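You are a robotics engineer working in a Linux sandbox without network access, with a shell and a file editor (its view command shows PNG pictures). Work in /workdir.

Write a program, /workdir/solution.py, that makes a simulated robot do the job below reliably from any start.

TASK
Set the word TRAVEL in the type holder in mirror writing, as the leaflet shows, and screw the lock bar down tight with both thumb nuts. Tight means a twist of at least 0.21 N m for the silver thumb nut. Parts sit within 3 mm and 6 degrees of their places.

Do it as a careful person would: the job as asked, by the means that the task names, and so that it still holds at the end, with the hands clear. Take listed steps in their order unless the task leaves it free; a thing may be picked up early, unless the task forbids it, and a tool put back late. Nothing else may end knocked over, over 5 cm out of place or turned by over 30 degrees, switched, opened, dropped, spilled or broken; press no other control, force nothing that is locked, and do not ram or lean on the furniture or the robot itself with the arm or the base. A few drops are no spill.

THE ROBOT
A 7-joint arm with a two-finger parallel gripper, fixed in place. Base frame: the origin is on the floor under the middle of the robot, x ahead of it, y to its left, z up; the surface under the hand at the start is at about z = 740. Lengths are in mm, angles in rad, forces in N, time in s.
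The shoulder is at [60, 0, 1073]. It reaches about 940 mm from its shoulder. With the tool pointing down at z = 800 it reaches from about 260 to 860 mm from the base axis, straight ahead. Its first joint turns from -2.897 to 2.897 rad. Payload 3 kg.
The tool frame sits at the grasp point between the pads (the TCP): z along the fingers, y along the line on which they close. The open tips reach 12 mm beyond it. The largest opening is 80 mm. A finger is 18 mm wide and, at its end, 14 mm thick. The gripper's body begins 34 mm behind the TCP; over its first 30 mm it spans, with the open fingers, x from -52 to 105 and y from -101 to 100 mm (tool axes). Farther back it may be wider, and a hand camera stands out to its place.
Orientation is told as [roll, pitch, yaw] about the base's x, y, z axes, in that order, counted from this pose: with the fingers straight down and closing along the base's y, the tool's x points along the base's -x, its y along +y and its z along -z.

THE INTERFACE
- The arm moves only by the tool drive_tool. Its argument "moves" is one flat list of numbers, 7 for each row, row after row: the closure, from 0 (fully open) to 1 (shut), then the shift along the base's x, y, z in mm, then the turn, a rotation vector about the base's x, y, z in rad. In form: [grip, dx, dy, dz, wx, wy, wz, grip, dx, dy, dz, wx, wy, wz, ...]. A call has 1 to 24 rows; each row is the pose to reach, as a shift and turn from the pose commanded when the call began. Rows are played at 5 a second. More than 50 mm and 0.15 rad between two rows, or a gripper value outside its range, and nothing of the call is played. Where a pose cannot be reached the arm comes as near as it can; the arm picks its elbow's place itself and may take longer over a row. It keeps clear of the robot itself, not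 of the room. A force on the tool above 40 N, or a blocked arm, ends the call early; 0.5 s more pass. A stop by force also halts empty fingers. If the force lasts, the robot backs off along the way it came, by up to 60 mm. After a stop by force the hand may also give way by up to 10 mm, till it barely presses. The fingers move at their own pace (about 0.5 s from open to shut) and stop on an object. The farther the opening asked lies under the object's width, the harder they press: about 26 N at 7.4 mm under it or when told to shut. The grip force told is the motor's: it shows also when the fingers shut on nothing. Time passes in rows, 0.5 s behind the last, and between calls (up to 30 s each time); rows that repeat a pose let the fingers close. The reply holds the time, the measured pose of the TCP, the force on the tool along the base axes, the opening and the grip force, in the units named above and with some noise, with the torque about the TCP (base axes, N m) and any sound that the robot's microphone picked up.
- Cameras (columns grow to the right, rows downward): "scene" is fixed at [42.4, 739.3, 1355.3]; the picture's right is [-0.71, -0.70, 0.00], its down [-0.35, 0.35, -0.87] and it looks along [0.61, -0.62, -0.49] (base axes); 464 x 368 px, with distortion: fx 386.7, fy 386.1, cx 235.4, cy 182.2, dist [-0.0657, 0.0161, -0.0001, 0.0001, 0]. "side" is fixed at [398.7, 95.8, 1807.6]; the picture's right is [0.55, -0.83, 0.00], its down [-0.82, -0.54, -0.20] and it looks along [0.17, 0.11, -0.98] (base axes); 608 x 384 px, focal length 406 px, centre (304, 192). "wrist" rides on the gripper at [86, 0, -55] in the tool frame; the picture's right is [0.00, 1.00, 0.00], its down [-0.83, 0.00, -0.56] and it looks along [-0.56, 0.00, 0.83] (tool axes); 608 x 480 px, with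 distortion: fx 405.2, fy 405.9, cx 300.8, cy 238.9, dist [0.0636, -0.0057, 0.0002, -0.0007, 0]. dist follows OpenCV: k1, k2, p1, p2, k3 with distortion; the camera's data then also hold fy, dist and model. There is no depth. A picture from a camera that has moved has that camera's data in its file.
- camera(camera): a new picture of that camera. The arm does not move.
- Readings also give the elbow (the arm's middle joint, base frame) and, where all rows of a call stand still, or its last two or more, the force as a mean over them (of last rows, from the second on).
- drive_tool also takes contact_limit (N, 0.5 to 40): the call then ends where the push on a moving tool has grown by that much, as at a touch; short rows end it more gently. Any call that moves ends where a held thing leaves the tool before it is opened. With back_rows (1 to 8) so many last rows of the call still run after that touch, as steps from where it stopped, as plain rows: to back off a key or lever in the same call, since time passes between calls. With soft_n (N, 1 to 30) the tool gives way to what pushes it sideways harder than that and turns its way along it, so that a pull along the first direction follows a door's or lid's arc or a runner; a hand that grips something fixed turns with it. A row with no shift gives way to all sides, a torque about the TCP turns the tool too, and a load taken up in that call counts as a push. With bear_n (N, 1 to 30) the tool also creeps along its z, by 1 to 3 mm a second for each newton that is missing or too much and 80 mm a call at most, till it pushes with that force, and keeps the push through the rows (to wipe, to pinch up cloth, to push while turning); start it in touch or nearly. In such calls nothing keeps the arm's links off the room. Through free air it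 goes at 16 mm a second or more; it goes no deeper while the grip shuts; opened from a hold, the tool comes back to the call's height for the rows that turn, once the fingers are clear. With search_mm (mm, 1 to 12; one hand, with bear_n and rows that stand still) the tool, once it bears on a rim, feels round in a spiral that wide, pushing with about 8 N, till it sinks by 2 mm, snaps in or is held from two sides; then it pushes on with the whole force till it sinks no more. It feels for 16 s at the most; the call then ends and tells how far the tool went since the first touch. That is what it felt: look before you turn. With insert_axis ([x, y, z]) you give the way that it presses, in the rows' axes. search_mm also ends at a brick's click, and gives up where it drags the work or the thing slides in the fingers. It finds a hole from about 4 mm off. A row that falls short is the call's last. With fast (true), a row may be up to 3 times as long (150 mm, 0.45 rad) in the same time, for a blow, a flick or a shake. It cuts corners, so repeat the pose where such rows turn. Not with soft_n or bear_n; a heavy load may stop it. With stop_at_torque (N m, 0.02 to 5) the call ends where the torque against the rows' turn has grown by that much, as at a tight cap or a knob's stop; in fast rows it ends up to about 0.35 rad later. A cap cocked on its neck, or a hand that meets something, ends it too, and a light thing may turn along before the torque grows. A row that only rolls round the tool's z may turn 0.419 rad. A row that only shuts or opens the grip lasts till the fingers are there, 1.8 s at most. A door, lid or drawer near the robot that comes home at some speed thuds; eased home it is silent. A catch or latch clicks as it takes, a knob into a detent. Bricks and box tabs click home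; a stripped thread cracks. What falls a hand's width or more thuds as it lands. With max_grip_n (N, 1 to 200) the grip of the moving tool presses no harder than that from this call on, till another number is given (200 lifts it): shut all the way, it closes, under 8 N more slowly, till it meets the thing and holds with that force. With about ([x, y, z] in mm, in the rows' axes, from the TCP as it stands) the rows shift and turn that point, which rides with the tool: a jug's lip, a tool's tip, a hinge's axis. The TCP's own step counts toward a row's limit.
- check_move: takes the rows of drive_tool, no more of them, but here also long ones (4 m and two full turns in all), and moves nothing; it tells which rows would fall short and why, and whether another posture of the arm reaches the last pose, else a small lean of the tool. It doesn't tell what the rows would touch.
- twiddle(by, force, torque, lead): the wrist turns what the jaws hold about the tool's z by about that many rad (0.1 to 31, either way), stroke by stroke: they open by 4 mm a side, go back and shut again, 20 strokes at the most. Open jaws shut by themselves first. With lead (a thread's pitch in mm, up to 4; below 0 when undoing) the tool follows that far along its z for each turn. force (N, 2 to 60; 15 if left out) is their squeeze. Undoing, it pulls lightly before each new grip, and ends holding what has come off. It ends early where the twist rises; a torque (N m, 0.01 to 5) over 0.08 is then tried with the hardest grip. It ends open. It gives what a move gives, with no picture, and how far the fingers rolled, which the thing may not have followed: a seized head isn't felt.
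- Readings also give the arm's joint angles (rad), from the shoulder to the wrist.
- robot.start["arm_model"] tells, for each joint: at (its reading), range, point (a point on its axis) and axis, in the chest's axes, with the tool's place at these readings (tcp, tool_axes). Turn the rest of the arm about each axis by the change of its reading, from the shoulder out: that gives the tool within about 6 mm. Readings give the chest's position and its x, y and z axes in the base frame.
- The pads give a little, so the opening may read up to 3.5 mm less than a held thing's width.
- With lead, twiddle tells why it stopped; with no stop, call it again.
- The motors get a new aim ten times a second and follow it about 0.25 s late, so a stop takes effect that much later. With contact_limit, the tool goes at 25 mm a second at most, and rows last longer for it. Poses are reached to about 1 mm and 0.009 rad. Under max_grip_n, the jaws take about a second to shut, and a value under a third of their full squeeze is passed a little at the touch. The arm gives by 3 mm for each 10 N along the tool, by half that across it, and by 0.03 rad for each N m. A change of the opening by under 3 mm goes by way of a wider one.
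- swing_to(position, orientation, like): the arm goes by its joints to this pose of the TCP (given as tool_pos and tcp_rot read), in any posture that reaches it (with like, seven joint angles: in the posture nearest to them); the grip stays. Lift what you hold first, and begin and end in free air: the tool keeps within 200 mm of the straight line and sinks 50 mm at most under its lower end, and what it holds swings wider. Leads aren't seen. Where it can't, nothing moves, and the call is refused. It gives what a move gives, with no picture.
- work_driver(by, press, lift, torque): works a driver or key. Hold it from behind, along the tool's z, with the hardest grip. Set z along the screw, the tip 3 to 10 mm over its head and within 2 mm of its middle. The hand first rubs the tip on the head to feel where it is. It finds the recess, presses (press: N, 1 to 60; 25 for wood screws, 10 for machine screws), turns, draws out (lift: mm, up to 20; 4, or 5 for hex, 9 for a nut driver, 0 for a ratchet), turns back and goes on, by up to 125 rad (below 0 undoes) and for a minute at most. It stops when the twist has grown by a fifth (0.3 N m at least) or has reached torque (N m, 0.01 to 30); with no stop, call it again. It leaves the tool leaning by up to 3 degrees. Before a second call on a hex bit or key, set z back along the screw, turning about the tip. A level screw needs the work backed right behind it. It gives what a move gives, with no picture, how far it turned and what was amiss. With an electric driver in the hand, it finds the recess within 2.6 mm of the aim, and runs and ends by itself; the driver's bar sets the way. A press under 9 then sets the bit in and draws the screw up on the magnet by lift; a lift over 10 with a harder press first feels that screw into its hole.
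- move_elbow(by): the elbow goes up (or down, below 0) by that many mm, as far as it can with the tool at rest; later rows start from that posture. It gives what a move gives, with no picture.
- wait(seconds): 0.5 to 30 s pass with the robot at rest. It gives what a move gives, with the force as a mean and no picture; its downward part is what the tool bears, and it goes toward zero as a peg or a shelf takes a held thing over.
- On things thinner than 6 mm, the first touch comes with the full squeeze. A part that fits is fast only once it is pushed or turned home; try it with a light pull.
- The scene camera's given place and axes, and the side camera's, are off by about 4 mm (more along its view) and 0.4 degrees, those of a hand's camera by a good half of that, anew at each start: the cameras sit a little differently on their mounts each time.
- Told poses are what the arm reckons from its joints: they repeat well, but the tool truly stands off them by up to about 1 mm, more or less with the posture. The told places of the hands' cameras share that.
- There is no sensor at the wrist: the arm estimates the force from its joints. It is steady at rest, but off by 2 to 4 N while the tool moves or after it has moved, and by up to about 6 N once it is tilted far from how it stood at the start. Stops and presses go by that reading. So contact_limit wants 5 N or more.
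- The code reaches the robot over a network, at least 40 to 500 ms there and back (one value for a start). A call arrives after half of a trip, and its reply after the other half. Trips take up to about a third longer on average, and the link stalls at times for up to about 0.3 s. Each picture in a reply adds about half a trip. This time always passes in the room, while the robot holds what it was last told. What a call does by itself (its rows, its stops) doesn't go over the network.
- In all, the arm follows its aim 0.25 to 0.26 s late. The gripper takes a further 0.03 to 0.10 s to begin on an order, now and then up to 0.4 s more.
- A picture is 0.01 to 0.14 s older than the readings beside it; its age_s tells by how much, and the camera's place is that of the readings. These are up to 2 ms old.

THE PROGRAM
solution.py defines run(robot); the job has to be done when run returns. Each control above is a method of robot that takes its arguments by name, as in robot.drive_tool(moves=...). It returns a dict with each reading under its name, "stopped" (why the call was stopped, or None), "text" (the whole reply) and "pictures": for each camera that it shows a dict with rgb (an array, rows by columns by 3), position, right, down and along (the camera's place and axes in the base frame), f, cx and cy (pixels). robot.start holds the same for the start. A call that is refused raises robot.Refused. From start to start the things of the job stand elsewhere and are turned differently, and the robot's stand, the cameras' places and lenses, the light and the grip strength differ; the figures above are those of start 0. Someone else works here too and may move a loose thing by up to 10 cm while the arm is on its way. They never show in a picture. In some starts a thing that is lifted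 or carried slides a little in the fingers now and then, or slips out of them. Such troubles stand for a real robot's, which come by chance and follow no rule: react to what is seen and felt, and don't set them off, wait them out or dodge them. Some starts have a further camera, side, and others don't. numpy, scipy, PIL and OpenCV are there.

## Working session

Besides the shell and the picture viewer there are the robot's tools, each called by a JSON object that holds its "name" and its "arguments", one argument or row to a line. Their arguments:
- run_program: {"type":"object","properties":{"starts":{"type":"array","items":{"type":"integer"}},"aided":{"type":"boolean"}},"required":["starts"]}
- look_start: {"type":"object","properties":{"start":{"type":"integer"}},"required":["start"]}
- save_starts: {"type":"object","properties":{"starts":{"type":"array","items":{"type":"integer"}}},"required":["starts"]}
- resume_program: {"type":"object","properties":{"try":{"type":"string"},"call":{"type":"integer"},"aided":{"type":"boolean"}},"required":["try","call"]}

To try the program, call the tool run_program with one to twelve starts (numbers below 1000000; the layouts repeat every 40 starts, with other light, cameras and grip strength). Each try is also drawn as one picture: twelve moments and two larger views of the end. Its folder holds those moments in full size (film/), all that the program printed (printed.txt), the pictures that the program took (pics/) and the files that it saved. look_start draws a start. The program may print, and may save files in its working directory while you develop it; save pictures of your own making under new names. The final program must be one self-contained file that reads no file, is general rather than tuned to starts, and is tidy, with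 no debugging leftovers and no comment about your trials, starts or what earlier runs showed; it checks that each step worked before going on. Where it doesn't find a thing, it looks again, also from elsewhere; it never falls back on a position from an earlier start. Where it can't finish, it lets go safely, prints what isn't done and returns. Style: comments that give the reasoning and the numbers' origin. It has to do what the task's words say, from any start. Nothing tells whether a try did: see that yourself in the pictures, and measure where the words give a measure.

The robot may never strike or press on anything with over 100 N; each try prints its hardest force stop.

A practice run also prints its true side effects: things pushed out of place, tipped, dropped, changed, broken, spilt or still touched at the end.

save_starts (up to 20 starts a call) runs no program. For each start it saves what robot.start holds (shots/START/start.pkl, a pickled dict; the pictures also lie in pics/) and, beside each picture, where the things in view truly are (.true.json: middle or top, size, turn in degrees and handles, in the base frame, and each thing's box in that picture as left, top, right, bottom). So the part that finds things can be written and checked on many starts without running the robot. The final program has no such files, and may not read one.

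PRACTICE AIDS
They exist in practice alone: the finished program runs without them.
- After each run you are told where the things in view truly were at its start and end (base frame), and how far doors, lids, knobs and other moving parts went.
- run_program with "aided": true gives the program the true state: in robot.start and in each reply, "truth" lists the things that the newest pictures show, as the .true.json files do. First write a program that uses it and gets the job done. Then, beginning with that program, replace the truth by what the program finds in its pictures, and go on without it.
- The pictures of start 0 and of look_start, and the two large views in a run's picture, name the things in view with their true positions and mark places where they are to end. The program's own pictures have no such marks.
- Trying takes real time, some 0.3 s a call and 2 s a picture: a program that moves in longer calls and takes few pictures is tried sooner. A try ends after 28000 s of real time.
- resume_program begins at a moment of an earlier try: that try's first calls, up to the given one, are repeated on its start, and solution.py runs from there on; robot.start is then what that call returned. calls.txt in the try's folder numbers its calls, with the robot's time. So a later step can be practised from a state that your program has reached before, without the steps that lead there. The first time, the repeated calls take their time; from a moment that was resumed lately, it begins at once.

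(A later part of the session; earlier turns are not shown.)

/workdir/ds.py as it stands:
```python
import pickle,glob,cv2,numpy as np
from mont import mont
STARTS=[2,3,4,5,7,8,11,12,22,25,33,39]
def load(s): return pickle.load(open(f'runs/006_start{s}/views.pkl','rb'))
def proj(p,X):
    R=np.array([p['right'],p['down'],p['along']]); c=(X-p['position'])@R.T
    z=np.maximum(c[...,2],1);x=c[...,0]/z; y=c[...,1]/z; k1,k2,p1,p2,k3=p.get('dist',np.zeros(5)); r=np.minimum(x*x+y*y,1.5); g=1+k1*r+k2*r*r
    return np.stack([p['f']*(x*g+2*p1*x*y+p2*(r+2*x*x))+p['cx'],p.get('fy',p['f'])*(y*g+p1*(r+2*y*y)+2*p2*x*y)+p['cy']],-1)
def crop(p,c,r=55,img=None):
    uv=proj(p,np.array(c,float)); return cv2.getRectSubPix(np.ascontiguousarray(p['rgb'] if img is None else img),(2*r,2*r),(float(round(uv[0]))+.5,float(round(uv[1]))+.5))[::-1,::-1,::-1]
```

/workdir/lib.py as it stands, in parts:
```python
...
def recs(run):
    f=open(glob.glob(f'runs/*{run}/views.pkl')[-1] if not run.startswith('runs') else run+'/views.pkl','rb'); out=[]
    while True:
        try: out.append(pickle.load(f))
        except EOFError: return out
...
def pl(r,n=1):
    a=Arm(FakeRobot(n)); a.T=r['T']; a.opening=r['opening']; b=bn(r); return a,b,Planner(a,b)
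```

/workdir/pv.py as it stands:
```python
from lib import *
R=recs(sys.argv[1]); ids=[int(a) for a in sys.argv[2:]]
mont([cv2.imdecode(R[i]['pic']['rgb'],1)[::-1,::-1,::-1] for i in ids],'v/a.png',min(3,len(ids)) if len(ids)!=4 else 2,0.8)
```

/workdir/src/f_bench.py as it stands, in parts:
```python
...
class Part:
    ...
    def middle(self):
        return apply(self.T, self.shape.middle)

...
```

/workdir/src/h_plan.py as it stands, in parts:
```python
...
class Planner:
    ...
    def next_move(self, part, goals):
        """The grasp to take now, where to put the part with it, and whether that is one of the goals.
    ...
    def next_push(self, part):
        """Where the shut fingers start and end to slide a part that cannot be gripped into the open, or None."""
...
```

```bash
cd /workdir; cat src/h_plan.py
```

```text
# ---------------------------------------------------------------- planning

JAW_GAP = 2.0  # the least room between an open pad and the part


class Grasps:
    """Ways to hold a shape: the tool's poses in its frame, widths, costs, and which can put it in place."""

    def __init__(self, rows):
        self.poses, self.widths, self.costs, self.final = map(np.array, zip(*rows))
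        frames, self.halves = map(np.array, zip(*[stacked(hand(width + 2 * JAW_GAP)) for width in self.widths]))
        self.frames = self.poses[:, None] @ frames


def from_above(yaw, pitch, aside, height, roll=0):
    """A grasp that closes along y after a yaw, leans by a pitch, and sits aside toward its lean."""
    return (pose(turn(yaw * DEG * Z)) @
            pose(turn(pitch * DEG * Y) @ turn(roll * DEG * X) @ DOWN, (np.copysign(aside, pitch), 0, height)))


def type_grasps():
    rows = []
    for yaw, pitch in itertools.product(range(0, 360, 90), np.arange(-180, 180, 7.5)):
        # In the holder the neighbours leave room for the fingers only in front and behind.
        if abs(pitch) < 100:
            rows += [(from_above(yaw, pitch, aside, height), 18.0 if yaw % 180 else 16.0, cost,
                      yaw % 180 == 0 and abs(pitch) < 25 and height < 35 and aside < 8)
                     for aside, height, cost in ((0, 32.5, 0), (4, 32.5, 0.8), (7.5, 32.5, 1.5), (10, 33, 2),
                                                 (0, 37, 1.5), (5, 37, 3), (10, 36, 4))]
        if abs(pitch) > 55:
            rows += [(from_above(yaw, pitch, aside, height), 20.0, cost, False)
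                     for aside, height, cost in ((0, 9, 1), (7, 9, 2), (4, 13, 3), (8, 13, 4), (12, 9, 5))]
        if 55 < abs(pitch) < 125:
            rows += [(from_above(yaw, pitch, aside, 27), 18.0 if yaw % 180 else 16.0, cost, False)
                     for aside, cost in ((4, 3), (9, 3), (11, 4), (13, 6))]
    # For a type that is hemmed in: from face to foot, or askew across the stem's corners.
    ends = [pose(turn(way * 90 * DEG * X), (0, 0, TYPE_HEIGHT / 2)) for way in (-1, 1)]
    rows += [(end @ from_above(0, pitch, 0, 0) @ pose(None, (0, 0, -6)), TYPE_HEIGHT, 4, False)
             for end in ends for pitch in range(0, 360, 15)]
    rows += [(from_above(yaw, pitch, 0, 33), 16 * abs(np.cos(yaw * DEG)) + 18 * abs(np.sin(yaw * DEG)), 8, False)
             for yaw in np.arange(0, 360, 22.5) if yaw % 90 for pitch in range(-30, 31, 15)]
    return Grasps(rows)


def nut_grasps():
    return Grasps([(from_above(yaw, pitch, aside, 9 + rise * np.sign(90 - abs(pitch))), 27.0, cost,
                    abs(pitch) < 1 and cost == 0)
                   for yaw in range(0, 360, 30) for pitch in np.arange(-180, 180, 7.5)
                   for aside, rise, cost in ((0, 5.5, 0), (0, 9, 1.5), (6, 8, 3), (3, 11.5, 4))])


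def bar_grasps():
    """The fingertips stay near the bar's underside, since the holder is wider than the bar."""
    rows = []
    for yaw, pitch, along in itertools.product((0, 180), range(-20, 21, 10), range(-45, 46, 15)):
        height, cost = 10.5 + abs(pitch) / 8, (along / 25) ** 2 + abs(pitch) / 10
        rows += [(pose(None, along * X) @ from_above(yaw, pitch, 0, height + rise, roll), 34.0,
                  cost + abs(roll) / 2 + rise, abs(roll) < 8)
                 for roll in (0, -4, 4, -10, 10, -16, 16) for rise in (0, 3)]
        # A bar that has come to stand on its edge is taken across its thickness.
        rows += [(pose(turn(way * 90 * DEG * X), (along, 0, 3)) @ from_above(yaw, pitch, 0, 16, roll),
                  BAR_THICKNESS, cost + abs(roll) / 5, False) for way in (-1, 1) for roll in (0, -15, 15)]
    return Grasps(rows)


GRASPS = {TYPE: type_grasps(), NUT: nut_grasps(), BAR: bar_grasps()}

# The ways in which a part can rest, each followed by tilts from which it settles that way when let go.
# Near the bench the hand can lean only 33 degrees one way and 48 the other, which is short of a quarter turn.
ATTITUDES = {TYPE: [[0 * X, 11 * X, -11 * X, 11 * Y, -11 * Y], [95 * X, 110 * X], [-95 * X, -110 * X],
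                    [93 * Y, 110 * Y], [-93 * Y, -110 * Y]],
             NUT: [[0 * X, 11 * X, 22 * X, 33 * X], [90 * X, 98 * X, 106 * X], [180 * X]],
             BAR: [[0 * X, 12 * X, -12 * X, 68 * X, -68 * X]]}


class Planner:
    """Chooses grasps, spots to regrip on, viewpoints and routes, all clear of the modelled things."""

    def __init__(self, arm, bench):
        self.arm, self.bench = arm, bench
        self.failures = []  # tool poses at which a grip went wrong

    def grasp_costs(self, part, T):
        grasps = GRASPS[part.shape]
        tools = T @ grasps.poses
        costs = self.arm.strain(tools)
        able = np.isfinite(costs)
        around = placed(inverse(T), self.bench.floor() + self.bench.obstacles(part))
        gaps = clearances(grasps.frames[able], grasps.halves[able], around, 8.0)
        costs[able] += np.where(gaps > 0.5, (2.5 / np.maximum(gaps, 0.5)) ** 2, np.inf)
        return costs + self.mistrust(tools)

    def mistrust(self, tools):
        """A cost for tool poses like those that have gone wrong, so that the next try is a different one."""
        changes = [abs(tools - failed) for failed in self.failures]
        return sum(3 * (norm(change[..., :3, 3]) < 15) * (change[..., :3, :3].max((-1, -2)) < 0.2)
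                   for change in changes)

    def free_spots(self, part):
        """A few level spots on the board or just before it, as far from other things as may be."""
        board, obstacles = self.bench.board, self.bench.obstacles(part)
        xs = np.arange(-300, 301, 20)
        spots = apply(board, np.r_[grid(xs, np.arange(-110, 51, 20), 0),
                                   grid(xs, (-180, -200), -BOARD_THICKNESS)].reshape(-1, 3))
        # The hand can lean farthest at about 570 mm from the shoulder.
        merit = (np.minimum(distance_to(obstacles, spots + 10 * Z), 110)
                 - 0.25 * abs(norm((spots - self.arm.shoulder)[:, :2]) - 570) - 0.02 * norm(spots - part.middle))
        chosen = []
        for _ in range(3):
            chosen.append(spots[merit.argmax()])
            merit[norm(spots - chosen[-1]) < 90] = -np.inf
        return chosen

    def rests(self, part):
        """Poses in which the part could be let go, and for each the index of the one that it settles in."""
        shape, board, obstacles = part.shape, self.bench.board, self.bench.obstacles(part)
        groups, yaws = ([[board @ BAR_HOME]], range(-60, 61, 30)) if shape is BAR else ([], range(0, 360, 30))
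        for spot, tilts, yaw in itertools.product(self.free_spots(part), ATTITUDES[shape], yaws):
            turns = [turn((heading(board) + yaw * DEG) * Z) @ turn(vector * DEG) for vector in tilts]
            groups.append([pose(axes, spot - axes @ shape.middle + rest_height(shape, axes) * Z) for axes in turns])
        poses, settled = [], []
        for group in groups:
            if room(shifted(group[0], 9 * Z), shape.boxes, obstacles) > 8:
                poses, settled = poses + group, settled + [len(poses)] * len(group)
        if not poses:
            raise Trouble(f"there is no spot to set {part} down")
        return np.array(poses), settled

    def next_move(self, part, goals):
        """The grasp to take now, where to put the part with it, and whether that is one of the goals.

        It is the first step of the cheapest chain of grasps and rests; None if there is no chain.
        With no goals, the part is to be stood up on a free spot.
        """
        grasps, regrip = GRASPS[part.shape], 3.0
        here = self.grasp_costs(part, part.T) + grasps.costs
        places = goals or [T for T in self.rests(part)[0] if tilt(T) < FALLEN]
        at_goals = np.array([self.grasp_costs(part, shifted(T, 4 * bool(goals) * Z)) for T in places])
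        at_goals[:, ~grasps.final & bool(goals)] = np.inf
        totals = direct = here + at_goals
        if direct.min() > here.min() + regrip + 1:
            rests, settled = self.rests(part)
            # A part never comes to rest quite as foreseen, so awkward grasps count for more there.
            table = 1.5 * np.array([self.grasp_costs(part, T) for T in rests])
            onward = at_goals.min(0)
            for _ in range(4):
                putting = table + (table + grasps.costs + onward).min(1, keepdims=True)[settled] + regrip
                onward = np.r_[at_goals, putting].min(0)
            totals, places = np.r_[direct, here + putting], places + list(rests)
        place, k = np.unravel_index(totals.argmin(), totals.shape)
        return (k, places[place], place < len(goals)) if np.isfinite(totals.min()) else None

    def next_push(self, part):
        """Where the shut fingers start and end to slide a part that cannot be gripped into the open, or None."""
        bench, obstacles = self.bench, self.bench.obstacles(part)
        points = apply(part.T, part.shape.skin)
        along = part.T[:3, abs(part.T[2, :3]).argmin()]
        ways = [turn(quarter * 90 * DEG * Z) @ unit(way * (1, 1, 0))
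                for way in (along, bench.holder[:3, 0]) for quarter in range(4)]
        # The part may rub along what it touches now, but must keep away from all else.
        others = [b for b in obstacles if room(part.T, part.shape.boxes, [b]) > 3]
        rubbed = [b for b in obstacles if room(part.T, part.shape.boxes, [b]) <= 3]
        tips, least, ends = skin(fingers(0)[::3], np.inf), np.inf, None
        for length, way in itertools.product((20, 40, 80, 120, 160, 200), ways):
            steps = np.arange(0, length + 1, 10.0)[:, None] * way
            slid = [shifted(part.T, step) for step in steps]
            depths = distance_to(rubbed, points + steps[:, None]).min(1)
            if (room(slid, part.shape.boxes, others).min() < 2 or depths.min() < min(depths[0], 0) - 2
                    or np.ptp(bench.tops(part.middle + steps[[0, -1]], part)) > 1):
                continue
            after = min(30, (self.grasp_costs(part, slid[-1]) + GRASPS[part.shape].costs).min())
            behind = part.middle + way * (((points - part.middle) @ way).min() - 4)
            breadth = np.ptp(points @ np.cross(Z, way))
            behind[2] = bench.levels(part.middle, 15, part).min() + 2.5  # the tips skim over the surface
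            for yaw, pitch, aside in itertools.product(range(0, 360, 45), (0, -15, 15, -30, 30), (0, -0.25, 0.25)):
                axes = from_above(np.arctan2(way[1], way[0]) / DEG + yaw, pitch, 0, 0)[:3, :3]
                front, low = (tips @ axes.T @ way).max(), (tips @ axes[2]).min()
                start = pose(axes, behind - front * way - low * Z + aside * breadth * np.cross(Z, way))
                tools = np.array([shifted(start, step) for step in steps])
                cost = (after + length / 40 + abs(aside) * breadth / 4 + yaw % 90 / 15
                        + self.arm.strain(tools).max() + self.mistrust(start))
                if cost < least and room(tools, hand(0), bench.floor() + obstacles).min() > 1:
                    least, ends = cost, (start, tools[-1])
        return ends

    def can_put(self, hold, T):
        """Whether the hand has the reach and the room to let go of a held part at a pose."""
        tool = shifted(T @ inverse(hold), 6 * Z)
        around = self.bench.floor() + self.bench.things() + self.bench.sheet()
        return np.isfinite(self.arm.strain(tool)) and room(tool, hand(self.arm.opening + 3), around)[0] > 0

    def rest_for(self, part, hold):
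        """Where a part that is already in the fingers is most easily set down."""
        rests, _ = self.rests(part)
        tools = rests @ inverse(hold)
        costs = self.arm.strain(tools) + abs(self.arm.posture(tools)[2] - self.arm.posture(self.arm.T)[2])
        costs += 6 * (1 - rests[:, 2, 2])  # upright if it can be
        raised = [shifted(T, 4 * Z) for T in tools]
        costs[room(raised, hand(self.arm.opening + 8), self.bench.floor() + self.bench.obstacles()) < 1] = np.inf
        if not np.isfinite(costs).any():
            raise Trouble(f"there is no spot to set {part} down")
        return rests[costs.argmin()]

    def opening(self, T, width):
        """The widest opening round a part that does not bring the fingers close to anything."""
        obstacles = self.bench.floor() + self.bench.obstacles()
        openings = width + 2 * np.array([7, 5, 3.5, JAW_GAP])
        gaps = np.array([room(T, hand(opening), obstacles, 3.0)[0] for opening in openings])
        return openings[np.argmax(gaps > gaps[-1] - 0.1)]

    def viewpoint(self, mount, spot, distance, sight, part=None):
        """A tool pose from which the camera sees a spot, looking as nearly along sight as it can."""
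        poses, costs = [], []
        for yaw, pitch, roll in itertools.product(range(0, 360, 15), range(-30, 31, 10), (-15, 0, 15)):
            axes = from_above(yaw, pitch, 0, 0, roll)[:3, :3]
            for farther in (1, 1.25, 1.6):
                poses.append(pose(axes, spot - axes @ apply(mount, farther * distance * Z)))
                costs.append(8 * norm(axes @ mount[:3, 2] - sight) + 6 * farther + abs(roll) / 30)
        poses = np.array(poses)
        costs = costs + self.arm.strain(poses)
        costs[room(poses, hand(WIDE_OPEN), self.bench.floor() + self.bench.obstacles()) < 12] = np.inf
        best = np.argsort(costs)[:150]
        if part is not None:
            points, blockers = apply(part.T, part.shape.skin), self.bench.things(part) + self.bench.sheet()
            costs[best] += [15 * hidden(blockers, points, apply(T, mount[:3, 3])).mean() for T in poses[best]]
        if not np.isfinite(costs[best].min()):
            raise Trouble("the camera cannot be brought to look there")
        return poses[best[costs[best].argmin()]]

    def route(self, goal, boxes):
        """Rows to a goal: up, across and down, higher or nearer to the robot where that is needed."""
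        start, board = self.arm.T, self.bench.board
        obstacles = self.bench.floor() + self.bench.obstacles()
        wanted = min(10.0, room([start, goal], boxes, obstacles).min() - 0.5)
        corners = skin(boxes, np.inf)
        # On the way across, all of the hand passes over the tallest parts, wherever they have been moved.
        across = norm((goal - start)[:2, 3]) > 15 or apart(start, goal)[1] > 10 * DEG
        rises = [max(0.0, board[2, 3] + STUD_TOP + 12 - apply(T, corners)[:, 2].min()) * across for T in (start, goal)]
        for lift, pull in sorted(itertools.product((0, 25, 60, 120, 200), (0, 40, 90, 160)), key=sum):
            first, last = (shifted(T, (rise + lift) * Z) for T, rise in zip((start, goal), rises))
            inward = [shifted(T, pull * unit((self.arm.shoulder - T[:3, 3]) * (1, 1, 0))) for T in (first, last)]
            stations = [start, first, *inward, last, goal]
            rows = [T for A, B in zip(stations, stations[1:]) if not np.allclose(A, B) for T in self.arm.line(A, B)]
            rows = np.array(rows + [goal])
            span, bend, _ = self.arm.posture(np.r_[[start], rows])
            if (span.max() < max(712, span[0] + 1, span[-1] + 1) and bend.min() > min(0.05, bend[0] - 0.02)
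                    and room(rows, boxes, obstacles).min() >= wanted):
                return list(rows)
        raise Trouble("there is no clear way for the hand")
```

```bash
cd /workdir && cat src/j_job.py src/k_job.py
```

```text
# ---------------------------------------------------------------- handling

# The height in the holder at which each part's underside meets its guides.
ENTRY = {TYPE: HOLDER_TOP, BAR: STUD_TOP, NUT: STUD_TOP}
# A part that stops this far over its place has caught. Heights are known to about 3 mm,
# and the middle of a bar that hangs on one stud stands 11 mm high.
CAUGHT = {TYPE: 4, BAR: 7, NUT: 4}
# How far two measurements of a part's turn may differ; a nut's flats hardly show.
TURN_DOUBT = {TYPE: 6 * DEG, BAR: 6 * DEG, NUT: 17 * DEG}
EMPTY = 2.0  # an opening under which nothing is held: the bar's thickness less the pads' give

# The pads ride over a nut's corners at a twist of 15 mm times the grip force: 7.2 mm from the
# width of a flat, the rest from friction. So the grip works as a slipping clutch, which gives
# 0.3 N m at 20 N. The cap keeps it to twice the 0.21 N m asked, which spares thread and holder.
NUT_GRIP = 31
PROOF_TWISTS = (0.28, 0.25, 0.25, 0.22, 0.22, 0.22)  # what the nut must then bear; the lower ones are for a weak grip


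class Handler(Scout):
    """Grips, carries, inserts and screws."""

    def pick(self, part, k):
        """Grip a part and lift it. Gives False if a last look shows that the plan no longer fits."""
        arm, bench, grasps = self.arm, self.bench, GRASPS[part.shape]
        planned, name, width = part.T, part.name, grasps.widths[k]
        bench.update([self.view_from(shifted(planned @ grasps.poses[k], 50 * Z))])
        part.T = part.twin_nearest(planned)
        distance, angle = apart(planned, part.T)
        if (part not in bench.parts or part.name != name or distance > 5 or angle > TURN_DOUBT[part.shape]
                or not np.isfinite(self.planner.grasp_costs(part, part.T)[k])):
            self.planner.failures.append(planned @ grasps.poses[k])
            return False

        target = part.T @ grasps.poses[k]
        arm.open_to(self.planner.opening(target, width))
        arm.move(shifted(target, 30 * Z), 10, contact_limit=10)
        stopped = arm.ease(shifted(target, 10 * Z), contact_limit=7) or arm.ease(target, 3, contact_limit=7)
        if not stopped:
            arm.open_to(0)
        if stopped or not 0.6 * width < arm.opening < width + 3:
            self.planner.failures.append(target)
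            raise Trouble(f"the grip on {part} failed")
        bench.parts.remove(part)
        self.held, self.hold = part, inverse(arm.T) @ part.T
        if arm.move(shifted(arm.T, 25 * Z), 8):
            raise Trouble(f"{part} was not lifted")
        return True

    def push(self, part):
        """Slide a part that cannot be gripped where it lies into the open."""
        arm, ends = self.arm, self.planner.next_push(part)
        if ends is None:
            self.bench.forget(part)  # it may have been misjudged
            raise Trouble(f"there is no way to grip {part}")
        start, end = ends
        log("push", start[:3, 3], end[:3, 3])
        self.planner.failures.append(start)
        self.travel(shifted(start, 50 * Z))
        arm.open_to(1)
        if not (arm.move(shifted(start, 15 * Z), 10, contact_limit=7) or arm.ease(start, 3, contact_limit=7)):
            arm.move(end, 5, contact_limit=9)
        part.T = shifted(part.T, (arm.T - start)[:3, 3] * (1, 1, 0))
        self.bench.forget(part)
        arm.move(shifted(arm.T, 3 * unit((start - end)[:3, 3])))
        arm.move(shifted(arm.T, 50 * Z), 10)

    def check_grip(self):
        if self.arm.opening < EMPTY:
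            raise Trouble(f"{self.held} slipped out of the fingers")

    def check_hold(self):
        """Measure how the part sits in the fingers. Gives the view, and whether the part was made out."""
        arm, part = self.arm, self.held
        view = self.picture()
        self.check_grip()
        blockers = self.bench.blockers(arm.T[:3, 3])
        T, agreement = find_held(part.shape, arm.T @ self.hold, view, arm.T, arm.opening, blockers)
        log("hold", drift(part.shape, arm.T @ self.hold, T, arm.T[:3, :3]), round(agreement, 2), "opening", arm.opening)
        made_out = agreement > 0.4
        if made_out:
            self.hold = inverse(arm.T) @ T
        view.fingers = placed(arm.T, fingers(arm.opening), 2.0) + placed(arm.T, self.load(), 1.2 if made_out else 15.0)
        return view, made_out

    def release(self):
        arm, part = self.arm, self.held
        part.T = arm.T @ self.hold
        self.bench.parts.append(part)
        arm.open_to(min(arm.opening + 9, self.planner.opening(arm.T, arm.opening + 1.5)))
        self.held = None
        arm.move(shifted(arm.T, 50 * Z), 10)

    def set_down(self, rest):
        """Put the held part on a free spot; another is chosen if something has come to stand there."""
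        arm, part = self.arm, self.held
        for _ in range(3):
            self.travel(shifted(rest @ inverse(self.hold), 45 * Z))
            self.bench.update([self.check_hold()[0]])
            free = room(shifted(rest, 5 * Z), part.shape.boxes, self.bench.things()) > 3
            if free and self.planner.can_put(self.hold, rest):
                break
            rest = self.planner.rest_for(part, self.hold)
        else:
            raise Trouble(f"there is no spot to set {part} down")
        target = rest @ inverse(self.hold)
        if not arm.move(shifted(target, 5 * Z), 10, contact_limit=8):
            arm.ease(shifted(target, -0.5 * Z), 1, contact_limit=5)
        self.release()
        part.T, part.closeness = rest, 0.0

    def insert(self, place):
        """Lower the held part to a place in the holder's frame, feeling for the way in where it catches."""
        arm, bench, part = self.arm, self.bench, self.held
        entry, clear = ENTRY[part.shape] - place[2, 3], STUD_TOP + 10 - place[2, 3]

        def at(height):
            return bench.holder @ shifted(place, height * Z) @ inverse(self.hold)

        def height():
            return arm.T[2, 3] - at(0)[2, 3]

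        for search in (3, 3, 4, 5):
            self.travel(at(clear))
            view, made_out = self.check_hold()
            if not made_out or not self.planner.can_put(self.hold, bench.holder @ place):
                raise Trouble(f"{part} sits badly in the fingers")
            if not bench.follow_holder(view):
                self.measure_holder()
                continue
            arm.move(at(clear - 4), 10)
            arm.ease(at(entry + 5), contact_limit=6)
            arm.ease(at(entry + 2), 2, contact_limit=6)
            log(" off", offset(at(entry + 2), arm.T))
            self.check_grip()
            arm.ease(at(-1), 1.2, contact_limit=5)
            self.check_grip()
            log(" down", offset(at(0), arm.T))
            if height() > CAUGHT[part.shape]:
                arm.drive([arm.T] * 5, bear_n=8, search_mm=search, insert_axis=[0, 0, -1])
                log(" search", offset(at(0), arm.T))
                if 2 < height() < entry - 2:
                    arm.move(shifted(arm.T, -height() * Z), 1.2, contact_limit=6)
                    log(" on", offset(at(0), arm.T))
            # A type or nut that has entered its guides drops home by itself.
            if height() < (CAUGHT[BAR] if part.shape is BAR else entry - 5):
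                return self.release()
            arm.move(shifted(arm.T, (clear - height()) * Z), 5)
        raise Trouble(f"{part} does not go in")

    def stroke(self):
        """Turn the nut between the fingers by two flats and let go. Tells whether the pads slipped over it."""
        arm = self.arm
        arm.open_to(0, max_grip_n=NUT_GRIP)
        begun, widths = arm.T, [arm.opening]
        if not 22 < arm.opening < 30:
            raise Trouble("the nut is not between the fingers")
        for _ in range(3):
            arm.drive([pose(turn(-10 * k * DEG * Z) @ arm.T[:3, :3], arm.T[:3, 3] - 0.08 * k * Z) for k in (1, 2)])
            widths.append(arm.opening)
        log("  stroke", widths, arm.grip, arm.T[:3, 3])
        arm.open_to(34, max_grip_n=200)
        # A nut that rolls off the pads' edge shoves hand and holder apart.
        if min(widths) < 24.5 or apart(begun, arm.T)[0] > 3:
            raise Trouble("the nut slid sideways between the fingers")
        # While the nut follows, the opening stays the same or settles; only a passing corner widens it.
        return (widths - np.minimum.accumulate(widths)).max() > 0.35

    def screw(self, nut):
        """Run a nut down its stud till the pads slip over it. Gives the twist that it is then felt to bear."""
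        arm = self.arm
        # The end type stands 30 mm from the stud and taller than the nut, so the fingers stay within
        # 30 degrees of crosswise. With their tips 3.5 mm over the bar, the pads span the nut's whole travel.
        stud = self.bench.holder @ pose(None, nut.place[:3, 3] * X)
        strokes = [np.array([stud @ from_above(yaw + end, 0, 0, NUT_SEAT + 15.5) for end in (30, -30)])
                   for yaw in (0, 180)]
        start = min(strokes, key=lambda ends: arm.strain(ends).sum() + apart(arm.T, ends[0])[1] / 10)[0]
        self.travel(shifted(start, 30 * Z))
        arm.open_to(35)
        if arm.ease(start, 3, contact_limit=7):
            raise Trouble("the fingers do not pass the nut")
        # The nut needs six or seven turns. Slipping tightens it a little more the second and third time.
        slips = 0
        for _ in range(60):
            slips = slips + 1 if self.stroke() else max(slips - 1, 0)
            arm.ease(start)
            if slips == 3:
                break
        else:
            raise Trouble("the nut turns on and on")
        for k, twist in enumerate(PROOF_TWISTS, 1):
            stopped = arm.note(self.robot.twiddle(by=60 * DEG, force=60, torque=twist))["stopped"]
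            arm.open_to(36)
            if "torque asked" in (stopped or ""):
                arm.move(shifted(arm.T, 50 * Z), 10)
                return twist
            # How much the pads carry depends on where they meet the flats, so each try starts elsewhere.
            arm.ease(start @ pose(turn(11 * k % 30 * DEG * Z)))
        raise Trouble("the fingers slip before the nut is tight")

    def get_clear(self):
        """Get the hand empty and off the bench. Gives the spot that it was over."""
        arm = self.arm
        arm.rest()
        if self.held and arm.opening < EMPTY:
            self.held = None
        if not self.held and arm.grip > 3:
            arm.open_to(arm.opening + 6, max_grip_n=200)
        below = np.r_[arm.T[:2, 3], self.bench.board[2, 3]]
        arm.move(shifted(arm.T, max(0.0, below[2] + 100 - arm.T[2, 3]) * Z), 10)
        if self.held:
            self.set_down(self.planner.rest_for(self.held, self.hold))
        return below


# ---------------------------------------------------------------- the job

class Job(Handler):
    def __init__(self, robot):
        super().__init__(robot)
        self.tight = []  # the nuts that have been tightened

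    def advance(self, name, place):
        """Take a part one step nearer to its place. Gives the part once it is seen to be there."""
        bench = self.bench
        part = self.locate(name)
        if not part.read or part.closeness < 2 and (tilt(part.T) > 3 * DEG or not part.closeness):
            self.inspect(part.middle, part)
            if part not in bench.parts or not (part.name == name or part.fallen):
                return None
        home = bench.holder @ place
        part.T = part.twin_nearest(home)
        distance, angle = apart(home, part.T)
        if distance > 2 or angle > TURN_DOUBT[part.shape]:
            # A nut may go on with any flat in front; the bar stays the way round that it lay.
            goals = [home @ twin for twin in NUT.twins] if part.shape is NUT else [home]
            move = self.planner.next_move(part, [] if part.fallen else goals)
            if move is None:
                return self.push(part)
            k, goal, final = move
            if not self.pick(part, k):
                return None
            if not final:
                return self.set_down(goal)
            self.insert(inverse(bench.holder) @ goal)
        bench.put(part, place)
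        if not self.confirm([part]):
            raise Trouble(f"{part} does not sit in its place")
        return part

    def persist(self, step, tries):
        """Repeat a step till it gives something. After a mishap, get clear and look at the spot first."""
        mishap = None
        for _ in range(tries):
            try:
                if mishap:
                    spot = self.get_clear()
                    self.bench.update([self.look(spot, 240, sight(self.bearing(spot) + side * DEG))
                                       for side in (-40, 20)])
                    mishap = None
                result = step()
                if result:
                    return result
            except Missing:
                raise
            except (Trouble, self.robot.Refused) as trouble:
                log("mishap:", trouble)
                mishap = trouble
        raise Trouble(mishap or "the part was never where it had been seen")

    def bring(self, name, place):
        return self.persist(lambda: self.advance(name, place), 16)

    def fasten(self, x):
        """Put a nut on the stud at x, unless one is seen there, and screw it tight."""
        started = [nut for nut in self.bench.of(NUT) if nut.place is not None and nut.place[0, 3] == x]
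        if started:
            self.measure_holder()
        nut = started[0] if started else self.bring("nut", pose(None, (x, 0, THREAD_START)))
        twist = self.screw(nut)
        self.bench.put(nut, pose(None, (x, 0, NUT_SEAT)))
        if self.unseen([nut]):
            raise Trouble("a nut turns no further, but is not down on the bar")
        print(f"A thumb nut is down on the bar and bears a twist of {twist:.2f} N m.")
        return nut

    def work(self):
        self.find_bench()
        self.survey()
        bench = self.bench
        # The whole word is read once more before the bar covers it.
        for _ in range(3):
            for letter, pocket in zip(WORD, POCKETS):
                if letter not in [part.name for part in bench.assembled]:
                    self.bring(letter, pocket)
            if self.confirm(bench.assembled):
                break
        else:
            raise Trouble("the types do not stay in their pockets")
        self.bring("bar", pose(None, HOLDER_TOP * Z))
        for x in (STUD_X, -STUD_X):
            self.tight.append(self.persist(lambda: self.fasten(x), 5))
        if not self.confirm(bench.assembled):
            raise Trouble("the last look does not show every part in its place")

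    def undone(self):
        names = [part.name for part in self.bench.assembled] if self.bench else []
        tight = sum(nut in self.bench.parts for nut in self.tight)
        return ([f"type {letter}" for letter in WORD if letter not in names]
                + ["the lock bar"] * ("bar" not in names) + [f"{2 - tight} of the thumb nuts"] * (tight < 2))


def run(robot):
    job = Job(robot)
    try:
        job.work()
        print(f"{WORD} is set, and both thumb nuts hold the lock bar down tight.")
    except (Trouble, robot.Refused) as trouble:
        print(f"Stopped, since {trouble}. Not done: {', '.join(job.undone())}.")
        if job.bench is not None:
            try:
                job.get_clear()
            except (Trouble, robot.Refused):
                job.arm.put_down()
```

```bash
cd /workdir && python pv.py 035_start79 63 65 71 73
```

```text
(no output)
```

View /workdir/v/a.png

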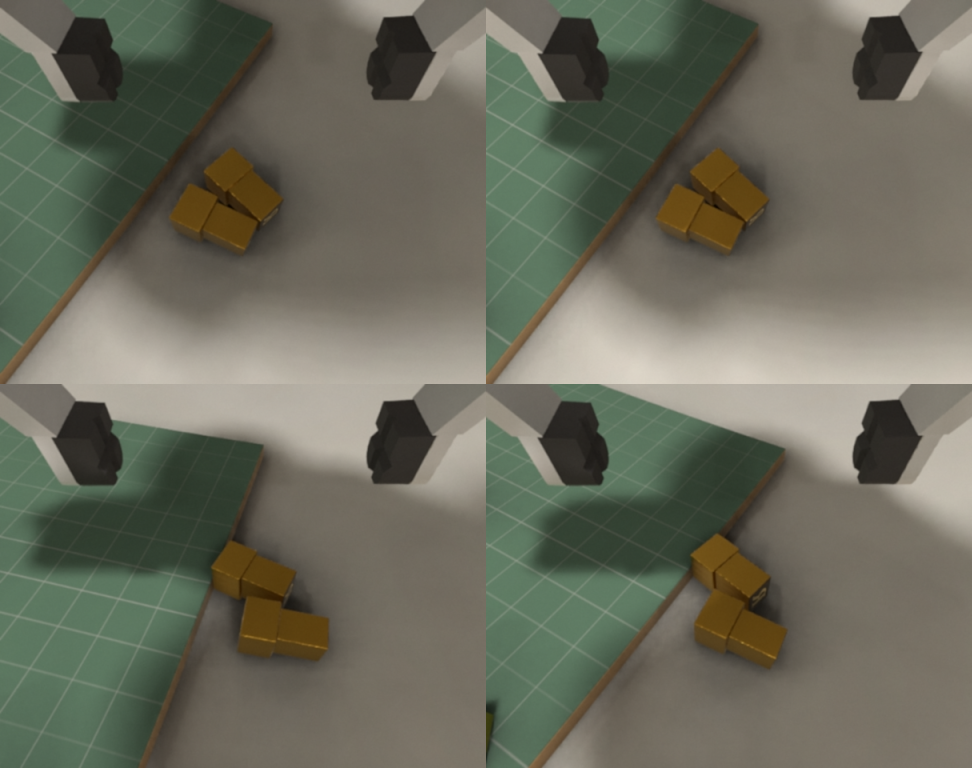

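```bash
cd /workdir && cat src/i_scout.py; cat lib.py
```

```text
# ---------------------------------------------------------------- looking round

def sight(bearing, slant=34 * DEG):
    """A line of sight by its compass bearing and its slant from the vertical."""
    return turn(bearing * Z) @ (np.sin(slant), 0, -np.cos(slant))


class Scout:
    """Takes the hand camera about and keeps the model of the bench up to date."""

    def __init__(self, robot):
        self.robot, self.arm = robot, Arm(robot)
        self.mount = inverse(self.arm.T) @ told_pose(robot.start["pictures"]["wrist"])
        self.correction = np.eye(4)
        self.bench = self.planner = None
        self.held = self.hold = None  # the part in the fingers, and its pose in the tool's frame

    def picture(self):
        self.arm.rest()  # the arm creeps on a little after a move
        picture = self.robot.camera(camera="wrist")["pictures"]["wrist"]
        return View(picture, self.correction, placed(self.arm.T, fingers(self.arm.opening) + self.load(), 0.7))

    def load(self):
        return placed(self.hold, self.held.shape.boxes) if self.held else []

    def travel(self, T):
        stopped = self.arm.drive(self.planner.route(T, hand(self.arm.opening) + self.load()))
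        distance, angle = apart(self.arm.T, T)
        if stopped or distance > 5 or angle > 3 * DEG:
            raise Trouble(f"the hand did not get there ({stopped or 'out of reach'})")

    def bearing(self, spot):
        return np.arctan2(*(spot - self.arm.shoulder)[1::-1])

    def look(self, spot, distance, direction=None, part=None):
        direction = sight(self.bearing(spot)) if direction is None else direction
        return self.view_from(self.planner.viewpoint(self.mount, spot, distance, direction, part))

    def view_from(self, T):
        self.travel(T)
        if self.arm.closure > 0 and not self.held:
            self.arm.open_to(WIDE_OPEN)
        return self.picture()

    def find_bench(self):
        """Find the board from afar, then the holder, and calibrate the hand camera on the holder."""
        level = BENCH_Z + BOARD_THICKNESS
        views = [View(picture) for picture in self.robot.start["pictures"].values()]
        board, start = find_board(views, level), self.arm.T
        for bearing in (0, -35, 35, 70, -70):
            if board is None:
                # The hand stays at its starting height, well above anything on the bench.
                axes = turn(bearing * DEG * Z)
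                self.arm.move(pose(axes @ DOWN, np.r_[(self.arm.shoulder + 400 * axes[:, 0])[:2], start[2, 3]]))
                views += [self.picture(), View(self.robot.camera(camera="scene")["pictures"]["scene"])]
                board = find_board(views, level)
        if board is None:
            raise Trouble("the green board was not found")
        self.bench = Bench(board)
        self.planner = Planner(self.arm, self.bench)

        for _ in range(3):
            view, seen = self.seek_holder(board @ pose(None, (0, -30, 0)))
            if seen is None:
                continue
            views, holders = [view], [seen]
            for bearing, slant in ((-80, 34), (0, 8), (0, 40), (90, 34), (45, 20), (-45, 20), (130, 34)):
                direction = sight(heading(holders[0]) + (90 + bearing) * DEG, slant * DEG)
                view = self.look(apply(holders[0], HOLDER_TOP * Z), 185, direction)
                seen = find_holder(view, holders[0], 20)
                if seen is not None:
                    views, holders = views + [view], holders + [seen]
                if len(views) == 5:
                    self.correction, self.bench.holder = calibrate(views, holders)
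                    board[2, 3] = self.bench.holder[2, 3]
                    return
        raise Missing("the type holder was not found")

    def seek_holder(self, near):
        """Look for the holder round a pose. Gives the last view, and its pose as seen in that or None."""
        for x in (0, -120, 120, -220, 220):
            guess = near @ pose(None, x * X)
            view = self.look(apply(guess, HOLDER_TOP * Z), 290)
            holder = find_holder(view, guess, 110, self.bench.assembly())
            if holder is not None:
                self.bench.move_holder(self.bench.on_board(holder))
                break
        return view, holder

    def measure_holder(self):
        """Measure the holder anew from near by; it is sought from farther off if it has been moved."""
        bench = self.bench
        for side in (0, -50, 50):
            direction = sight(heading(bench.holder) + (90 + side) * DEG)
            if bench.follow_holder(self.look(apply(bench.holder, HOLDER_TOP * Z), 190, direction)):
                return
            self.seek_holder(bench.holder)
        raise Trouble("the type holder could not be measured")

    def survey(self, rows=(-135, 60), columns=(-285, -95, 95, 285), askew=0.0):
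        """Go over the board and the bench round it; each picture covers about 350 by 280 mm."""
        bench = self.bench
        spots = [apply(bench.board, (x, y, 10)) for k, y in enumerate(rows) for x in columns[::(-1) ** k]]
        views = [self.look(spot, 265, sight(self.bearing(spot) + askew)) for spot in spots]
        if bench.leaflet is None:
            board = find_board(views, bench.board[2, 3])
            bench.board = bench.board if board is None else board
            bench.leaflet = find_leaflet(views, bench.board)
        bench.update(views)

    def inspect(self, spot, part=None, askew=0.0):
        """Two close looks from different sides, which also give the pose of a part that is not level."""
        bearing, slant = self.bearing(spot) + askew, 34 * DEG
        if part is not None and 65 * DEG < tilt(part.T) < 135 * DEG:
            bearing, slant = np.arctan2(-part.T[1, 2], -part.T[0, 2]), 55 * DEG
        self.bench.update([self.look(spot, 165, sight(bearing + side * DEG, lean), part)
                           for side, lean in ((-50, 34 * DEG), (20, slant))])

    def locate(self, name):
        """The part of that name. Unread types and odd spots are looked at first, then the whole bench again."""
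        bench, shape = self.bench, {"bar": BAR, "nut": NUT}.get(name, TYPE)
        sweeps = [{}, dict(rows=(-260, -90, 80), columns=(-420, -210, 0, 210, 420), askew=0.6), dict(askew=-0.9), None]
        for askew, sweep in zip((0, 0.7, -0.7, 1.5), sweeps):
            visited = []
            while True:
                named = [part for part in bench.parts if part.name == name and part.place is None]
                if named:
                    return max(named, key=lambda part: part.sharpness)
                unsure = sorted([part for part in bench.of(shape) if not part.read], key=lambda part: part.sharpness)
                leads = [(part.middle, part) for part in unsure if not part.name]
                leads += [(spot, None) for other, spot in bench.doubts if other is shape]
                leads += [(part.middle, part) for part in unsure]
                leads = [lead for lead in leads if all(norm(lead[0] - spot) > 15 for spot in visited)]
                if not leads or len(visited) > 15:
                    break
                visited.append(leads[0][0])
                self.inspect(*leads[0], askew)
            # The spares stand upright, so a fallen type belongs to the word and may be stood up to be read.
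            fallen = [part for part in bench.parts if part.fallen]
            if fallen:
                return min(fallen, key=lambda part: part.sharpness)
            if sweep is not None:
                self.survey(**sweep)
        raise Missing(f"{name} was not found")

    def unseen(self, parts):
        """Those of the parts that are not seen in their places, neither from here nor from elsewhere."""
        bench = self.bench
        for side in (None, 0, -50, 50):
            spot = np.mean([part.middle for part in parts], 0)
            if side is None:
                view = self.picture()
            else:
                view = self.look(spot, 190, sight(heading(bench.holder) + (90 + side) * DEG))
            if bench.follow_holder(view):
                parts = [part for part in parts if not bench.in_place(part, view)]
            elif side == 0:
                self.seek_holder(bench.holder)
            if not parts:
                break
        return parts

    def confirm(self, parts):
        """Whether all the parts are seen in their places. The others are forgotten, to be looked for anew."""
        missed = self.unseen(parts)
        for part in missed:
            self.bench.forget(part)
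        return not missed
import glob
for f in sorted(glob.glob('src/[a-m]_*.py')): exec(compile(open(f).read(),f,'exec'))
from ds import *
import time,json,sys
np.set_printoptions(precision=2,suppress=True,linewidth=170)
def truepose(t): return pose(turn(Z*t['yaw']*DEG),[*t['centre'][:2],t['foot_top_z'][0]])
def mk(v,corr=np.eye(4)):
    d=v[2]; T=pose(Rotation.from_euler('xyz',d['tcp_rot']).as_matrix()@DOWN,d['tool_pos'])
    w=View(v[1],corr,fingers=placed(T,fingers(d['gripper_width']),1.5)); w.tool=T; w.truth=v[3]; w.tag=v[0]; return w
def draw(view,shape,T,bl=(),s=2,im=None):
    m=match_edges(shape,T,view,bl,1.5)
    if im is None: im=cv2.resize(np.clip(view.rgb*1.3,0,255).astype('u1')[...,::-1],None,fx=s,fy=s,interpolation=cv2.INTER_CUBIC)
    for p,w,e in zip(view.project(apply(T,m[0])),m[3],misses(m,T,view)):
        cv2.circle(im,tuple(int(x) for x in (p+.5)*s*16-8),14,(0,255,0) if w>.5 and abs(e)<1 else (255,0,255),-1,cv2.LINE_AA,4)
    return im
def compare(bench,truth):
    out=[];used=set()
    for t in truth:
        sh=TYPE if 'letter' in t['name'] else NUT if 'nut' in t['name'] else BAR if 'lock bar' in t['name'] else None
        if sh is None: continue
        nm=t['name'][13].upper() if sh is TYPE else t['name'][-3:]
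        c=[p for p in bench.of(sh) if norm(p.middle-t['centre'])<15]
        if not c: out.append(f'MISSING {nm}({t["tilt"]})'); continue
        p=min(c,key=lambda p:norm(p.middle-t['centre'])); used.add(p); e=norm(p.middle-t['centre']); dt=tilt(p.T)/DEG-t['tilt']
        per={TYPE:360,NUT:30,BAR:180}[sh]; dy=(heading(p.T)/DEG-t['yaw']+per/2)%per-per/2 if t['tilt']<3 and p.name else 0
        if e>2.2 or abs(dt)>4 or abs(dy)>4 or p.name!=nm: out.append(f'{nm}({t["tilt"]})->{p.name} e{e:.1f} t{dt:.0f} y{dy:.0f}')
    out+=[f'EXTRA {p.name} {p.middle.round()}' for p in bench.parts if p not in used]
    return out+[f'doubt{SH.index(s)} {d.round()}' for s,d in bench.doubts]
def log(*a): print(*a)
SH=[TYPE,NUT,BAR]
def recs(run):
    f=open(glob.glob(f'runs/*{run}/views.pkl')[-1] if not run.startswith('runs') else run+'/views.pkl','rb'); out=[]
    while True:
        try: out.append(pickle.load(f))
        except EOFError: return out
def vw(r):
    p=dict(r['pic']); p['rgb']=cv2.imdecode(p['rgb'],1); v=View(p,r['corr'],placed(r['T'],fingers(r['opening']),.7)); v.tool=r['T']; v.truth=r['truth']; return v
def bn(r):
    s=r['bench']; b=Bench(s['board'].copy()); b.holder=s['holder']; b.leaflet=s['leaflet']; b.doubts=[(SH[d[0]],d[1]) for d in s['doubts'] if len(d)==2]
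    for k,d in s['parts']:
        p=Part(SH[k],d['T']); vars(p).update(d); b.parts.append(p)
    return b
def around(v,im,c,r,s=2):
    uv=(v.project(np.array(c,float))+.5)*s; return cv2.getRectSubPix(im,(2*r,2*r),(float(round(uv[0]))+.5,float(round(uv[1]))+.5))[::-1,::-1]

class FakeRobot:
    def __init__(s,n=1): s.start=pickle.load(open(f'shots/{n}/start.pkl','rb'))
def pl(r,n=1):
    a=Arm(FakeRobot(n)); a.T=r['T']; a.opening=r['opening']; b=bn(r); return a,b,Planner(a,b)
```

```bash
cd /workdir && cat > q.py <<'E'
from lib import *
R=recs('035_start79')
for k in (66,67,70,71,74,75,79):
    a,b,planner=pl(R[k])
    fl=[p for p in b.parts if p.fallen]
    for p in fl:
        t=time.time(); m=planner.next_move(p,[]); e=planner.next_push(p) if m is None else None
        print(k,p.name,p.middle.round(),'move',None if m is None else m[0],'push',None if e is None else (e[0][:3,3],e[1][:3,3]),round(time.time()-t,1))
E
python q.py; grep -n -i "force\b\|40 N\|stopped" runs/035_start52/calls.txt | grep -v TOUCH | cut -c1-330 | head; cat lg.sh
```

```text
66 R [ 471. -154.  749.] move None push (array([ 433.96, -149.48,  757.59]), array([ 453.29, -154.62,  757.59])) 11.9
66 None [ 475. -133.  749.] move None push (array([ 436.97, -131.13,  756.62]), array([ 456.87, -129.18,  756.62])) 10.5
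67 None [ 475. -133.  749.] move 1203 push None 13.1
70 L [ 476. -133.  749.] move None push (array([ 438.17, -137.8 ,  756.62]), array([ 458.  , -135.19,  756.62])) 10.5
70 R [ 486. -158.  749.] move None push (array([ 447.11, -158.09,  756.62]), array([ 467.11, -158.05,  756.62])) 11.3
71 L [ 475. -133.  749.] move 1629 push None 13.6
74 R [ 495. -157.  749.] move 1203 push None 13.0
75 L [ 475. -133.  749.] move 1629 push None 13.6
79 L [ 475. -133.  749.] move 1629 push None 13.3
#!/bin/bash
# compact log
f=$(ls -d /workdir/runs/*$1 | tail -1)/log.txt
grep -v '^ pic' $f | sed -e 's/the force on the tool changed by as much as was asked; the commanded pose now lies on the row.s line, as far along as the tool got/TOUCH/' -e 's/; the commanded pose is now the measured one//' -e 's/array//g' -e 's/  */ /g' | cut -c1-${2:-330}
```

```bash
cd /workdir && ./lg.sh 035_start52 260 | grep -v "stroke\|update\|inspect" | tail -42; sed -n 1,110p src/f_bench.py
```

```text
==== bring nut
plan 0.6s nut@[618.1 74.8 756.6] t0 y-82 s0.0 k 480 final at [ 0. 0. 14.5] lean 0->0 cost 0.9 [485.993 0.417 0.509]
hold [-0.343 0.583 -0.417 0. 0. 0. ] 0.91 opening 27.0
holder [ 0.232 -0.617 0.466 0. -0. 0.002] 0.94
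 off [-0.22 0.074 -0.169 0. 0. 0.003]
 #238 drive_tool {'contact_limit': 5} | stopped in row 11: TOUCH | time: 409.3 ; tool_pos: [713.6, -30.3, 805.8] ; ft_force: [0.4, 0.0, -0.7] ; torque: [0.08, 0.16, -0.19] ; gripper_width: 27.0 ; grasp_force: 40.0 ; stops so far: 1, the hardest at 40 N
 down [0.189 0.187 0.331 0. 0.002 0.003]
holder [-0.151 -0.199 -0.214 0. 0. -0.003] 0.95
 in_place the nut [-0.028 0.006 0.019 -0.001 0. 0.005] 0.97 
 #486 twiddle {'by': 1.0471975511965976, 'force': 60, 'torque': 0.28} | the twist at the wrist rose to the torque asked for | time: 774.5 ; tool_pos: [713.2, -29.5, 800.3] ; ft_force: [1.1, 0.7, -1.0] ; mean force: [0.41, 0.83, -1.25] ; torque: [0.18, -0.03, -
holder [ 0.257 0.057 0.033 -0. 0. -0.005] 0.96
 in_place the nut [ 0.023 0.057 0.067 -0. 0.001 0.31 ] 0.93 
==== bring nut
plan 0.4s nut@[586.5 141.7 746.6] t0 y-105 s0.0 k 672 final at [ 0. 0. 14.5] lean 0->0 cost 1.0 [470.864 0.366 0.526]
hold [-0.487 1.089 -0.22 -0.003 0.001 0. ] 0.89 opening 27.0
holder [-0.423 0.298 0.359 0. 0. 0.001] 0.81
 off [ 0.146 0.4 -0.201 -0.002 -0. 0.001]
 #508 drive_tool {'contact_limit': 5} | stopped in row 12: TOUCH | time: 810.7 ; tool_pos: [714.6, 169.8, 805.8] ; ft_force: [-0.9, -1.8, -1.1] ; torque: [0.23, 0.05, -0.1] ; gripper_width: 27.0 ; grasp_force: 40.7 ; stops so far: 1, the hardest at 40 N
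 down [ 0.417 -0.332 0.301 -0.002 -0.002 0.001]
holder [ 0.285 0.351 -0.782 0. -0. 0.001] 0.9
 in_place the nut [ 0.151 -0.119 -0.077 0. 0.001 -0.009] 0.96 
 #756 twiddle {'by': 1.0471975511965976, 'force': 60, 'torque': 0.28} | the twist at the wrist rose to the torque asked for | time: 1176.7 ; tool_pos: [714.0, 171.6, 800.6] ; ft_force: [-0.2, -0.5, -1.9] ; mean force: [-0.34, -0.31, -1.98] ; torque: [0.24, 0.0
holder [-0.069 -0.353 0.158 -0. 0. 0.001] 0.93
 in_place the nut [ 0.023 -0.088 -0.162 0. 0. 0.207] 0.98 
holder [ 0.008 0.015 -0.029 0. -0. 0. ] 0.93
 in_place type T [0. 0. 0. 0. 0. 0.] 0.0 (None, 0.0)
 in_place type R [0. 0. 0. 0. 0. 0.] 0.0 (None, 0.0)
 in_place type A [0. 0. 0. 0. 0. 0.] 0.0 (None, 0.0)
 in_place type V [0. 0. 0. 0. 0. 0.] 0.0 (None, 0.0)
 in_place type E [-0.653 -0.257 -0.488 -0.001 -0.003 -0.032] 0.59 ('E', np.float64(4.090384348578463))
 in_place type L [ 0.218 0.01 -1.148 0. 0.001 -0.003] 0.65 (None, 0.0)
 in_place the bar [ 0.036 -0.019 -0.372 -0.001 -0.001 -0.001] 0.96 
 in_place the nut [0. 0. 0. 0. 0. 0.] 0.0 
 in_place the nut [ 0.022 -0.083 -0.153 -0. 0. 0.206] 0.98 
holder [-0.084 -0.351 -0.058 0. -0. -0.001] 0.89
 in_place type T [ 0.022 0.118 -0.368 0.001 0. 0.002] 0.74 ('T', np.float64(1.7938046627694653))
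 in_place type R [-0.064 -0.092 0.353 0.002 -0.001 -0. ] 0.87 ('R', np.float64(1.8327537843174213))
 in_place type A [-0.081 -0.145 0.134 0.002 -0.001 0.001] 0.65 ('A', np.float64(1.8290756196797637))
 in_place type V [0.757 0.187 0.085 0.001 0.003 0.006] 0.73 ('V', np.float64(1.7886075982665872))
 in_place type L [ 0.104 0.128 -0.245 -0.001 -0. -0.068] 0.37 ('L', np.float64(1.6309838814947597))
 in_place the nut [ 0.003 -0.214 -0.024 0.002 -0.001 0.328] 0.94 
END cpu 54.018163599


# ---------------------------------------------------------------- what stands where

LEGIBLE = 1.4  # pixels per mm on a face from which E and F cannot be mixed up
FALLEN = 20 * DEG  # a type that leans more than this does not right itself


class Part:
    """A loose thing. A type's name is its letter, or None while that has not been read."""

    def __init__(self, shape, T, name=None):
        self.shape, self.T, self.name = shape, T, name
        self.closeness = 0.0  # pixels per mm in the views that gave the pose
        self.sharpness = 0.0  # the same on the face when the letter was read
        self.place = None  # its pose in the holder's frame, once it has been put there

    def __str__(self):
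        return f"type {self.name or 'of unknown letter'}" if self.shape is TYPE else f"the {self.name}"

    @property
    def read(self):
        return self.shape is not TYPE or self.sharpness > LEGIBLE

    @property
    def fallen(self):
        return self.shape is TYPE and tilt(self.T) > FALLEN

    def twin_nearest(self, T):
        """Of the poses that a symmetric part may equally be said to have, the one nearest to T."""
        return min((self.T @ twin for twin in self.shape.twins), key=lambda twin: apart(T, twin)[1])

    @property
    def middle(self):
        return apply(self.T, self.shape.middle)

    @property
    def boxes(self):
        return placed(self.T, self.shape.boxes)


class Bench:
    """The model of the bench, kept in step with the pictures."""

    def __init__(self, board):
        self.board = board
        self.holder = None
        self.leaflet = None
        self.parts = []
        self.doubts = []  # (shape, spot): where such a part seemed to be, though no model fits yet

    @property
    def z(self):
        return self.board[2, 3] - BOARD_THICKNESS

    @property
    def assembled(self):
        return [part for part in self.parts if part.place is not None]

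    def of(self, shape):
        return [part for part in self.parts if part.shape is shape]

    def floor(self):
        return placed(self.board, [box(2000, 2000, (-200, -BOARD_THICKNESS)), box(*BOARD_HALF, (-200, 0))])

    def sheet(self):
        """The leaflet; while it has not been found, all the room behind the board counts as taken."""
        if self.leaflet is not None:
            return placed(self.leaflet, [box(LEAFLET_HALF + 1, (0, LEAFLET_LENGTH), (-80, 1))])
        behind = self.board @ pose(None, (0, BOARD_HALF[1] + 15, -BOARD_THICKNESS)) @ LEAFLET_LEAN
        return placed(behind, [box(500, (0, LEAFLET_LENGTH), (-80, 0))])

    def things(self, but=None):
        """Boxes of all that stands on bench and board."""
        boxes = placed(self.board, BAR_RESTS)
        if self.holder is not None:
            boxes += placed(self.holder, HOLDER.boxes)
        return boxes + [b for part in self.parts if part is not but for b in part.boxes]

    def obstacles(self, but=None):
        brass = [b for shape, spot in self.doubts if shape is TYPE for b in placed(pose(None, spot), [box(15, 15, 25)])]
        return self.things(but) + self.sheet() + brass

    def doubt(self, shape, spot):
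        if all(other is not shape or norm(spot - where) > 20 for other, where in self.doubts):
            self.doubts.append((shape, spot))

    def forget(self, part):
        self.parts.remove(part)
        self.doubt(part.shape, part.middle)

    def blockers(self, spot, but=None, radius=90):
        """What may hide something near a spot from a camera that looks from above."""
        return [(T, half + 0.3) for T, half in self.things(but) if distance_to([(T, half)], spot) < radius]

    def tops(self, points, but=None):
        """The height of the level surface under each point."""
        tops = np.full(len(points), self.z)
        bars = [b for part in self.of(BAR) if part is not but for b in part.boxes]
        for T, half in self.floor() + placed(self.board, BAR_RESTS) + placed(self.holder, HOLDER.boxes[:2]) + bars:
            over = (abs(local(T, points)[:, :2]) <= half[:2]).all(1)
            tops[over] = np.maximum(tops[over], T[2, 3] + half[2])
        return tops

    def levels(self, spot, radius, but=None):
        """Heights of the level surfaces within a radius of a spot."""
        tops = self.tops(spot + np.c_[np.r_[polygon(radius, 12), [(0, 0)]], np.zeros(13)], but)
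        if (abs(local(self.holder, spot)[:2]) < (3 * POCKET_PITCH, radius)).all():
            tops = np.r_[tops, self.holder[2, 3] + POCKET_FLOOR]
        return np.unique(tops.round(1))
```

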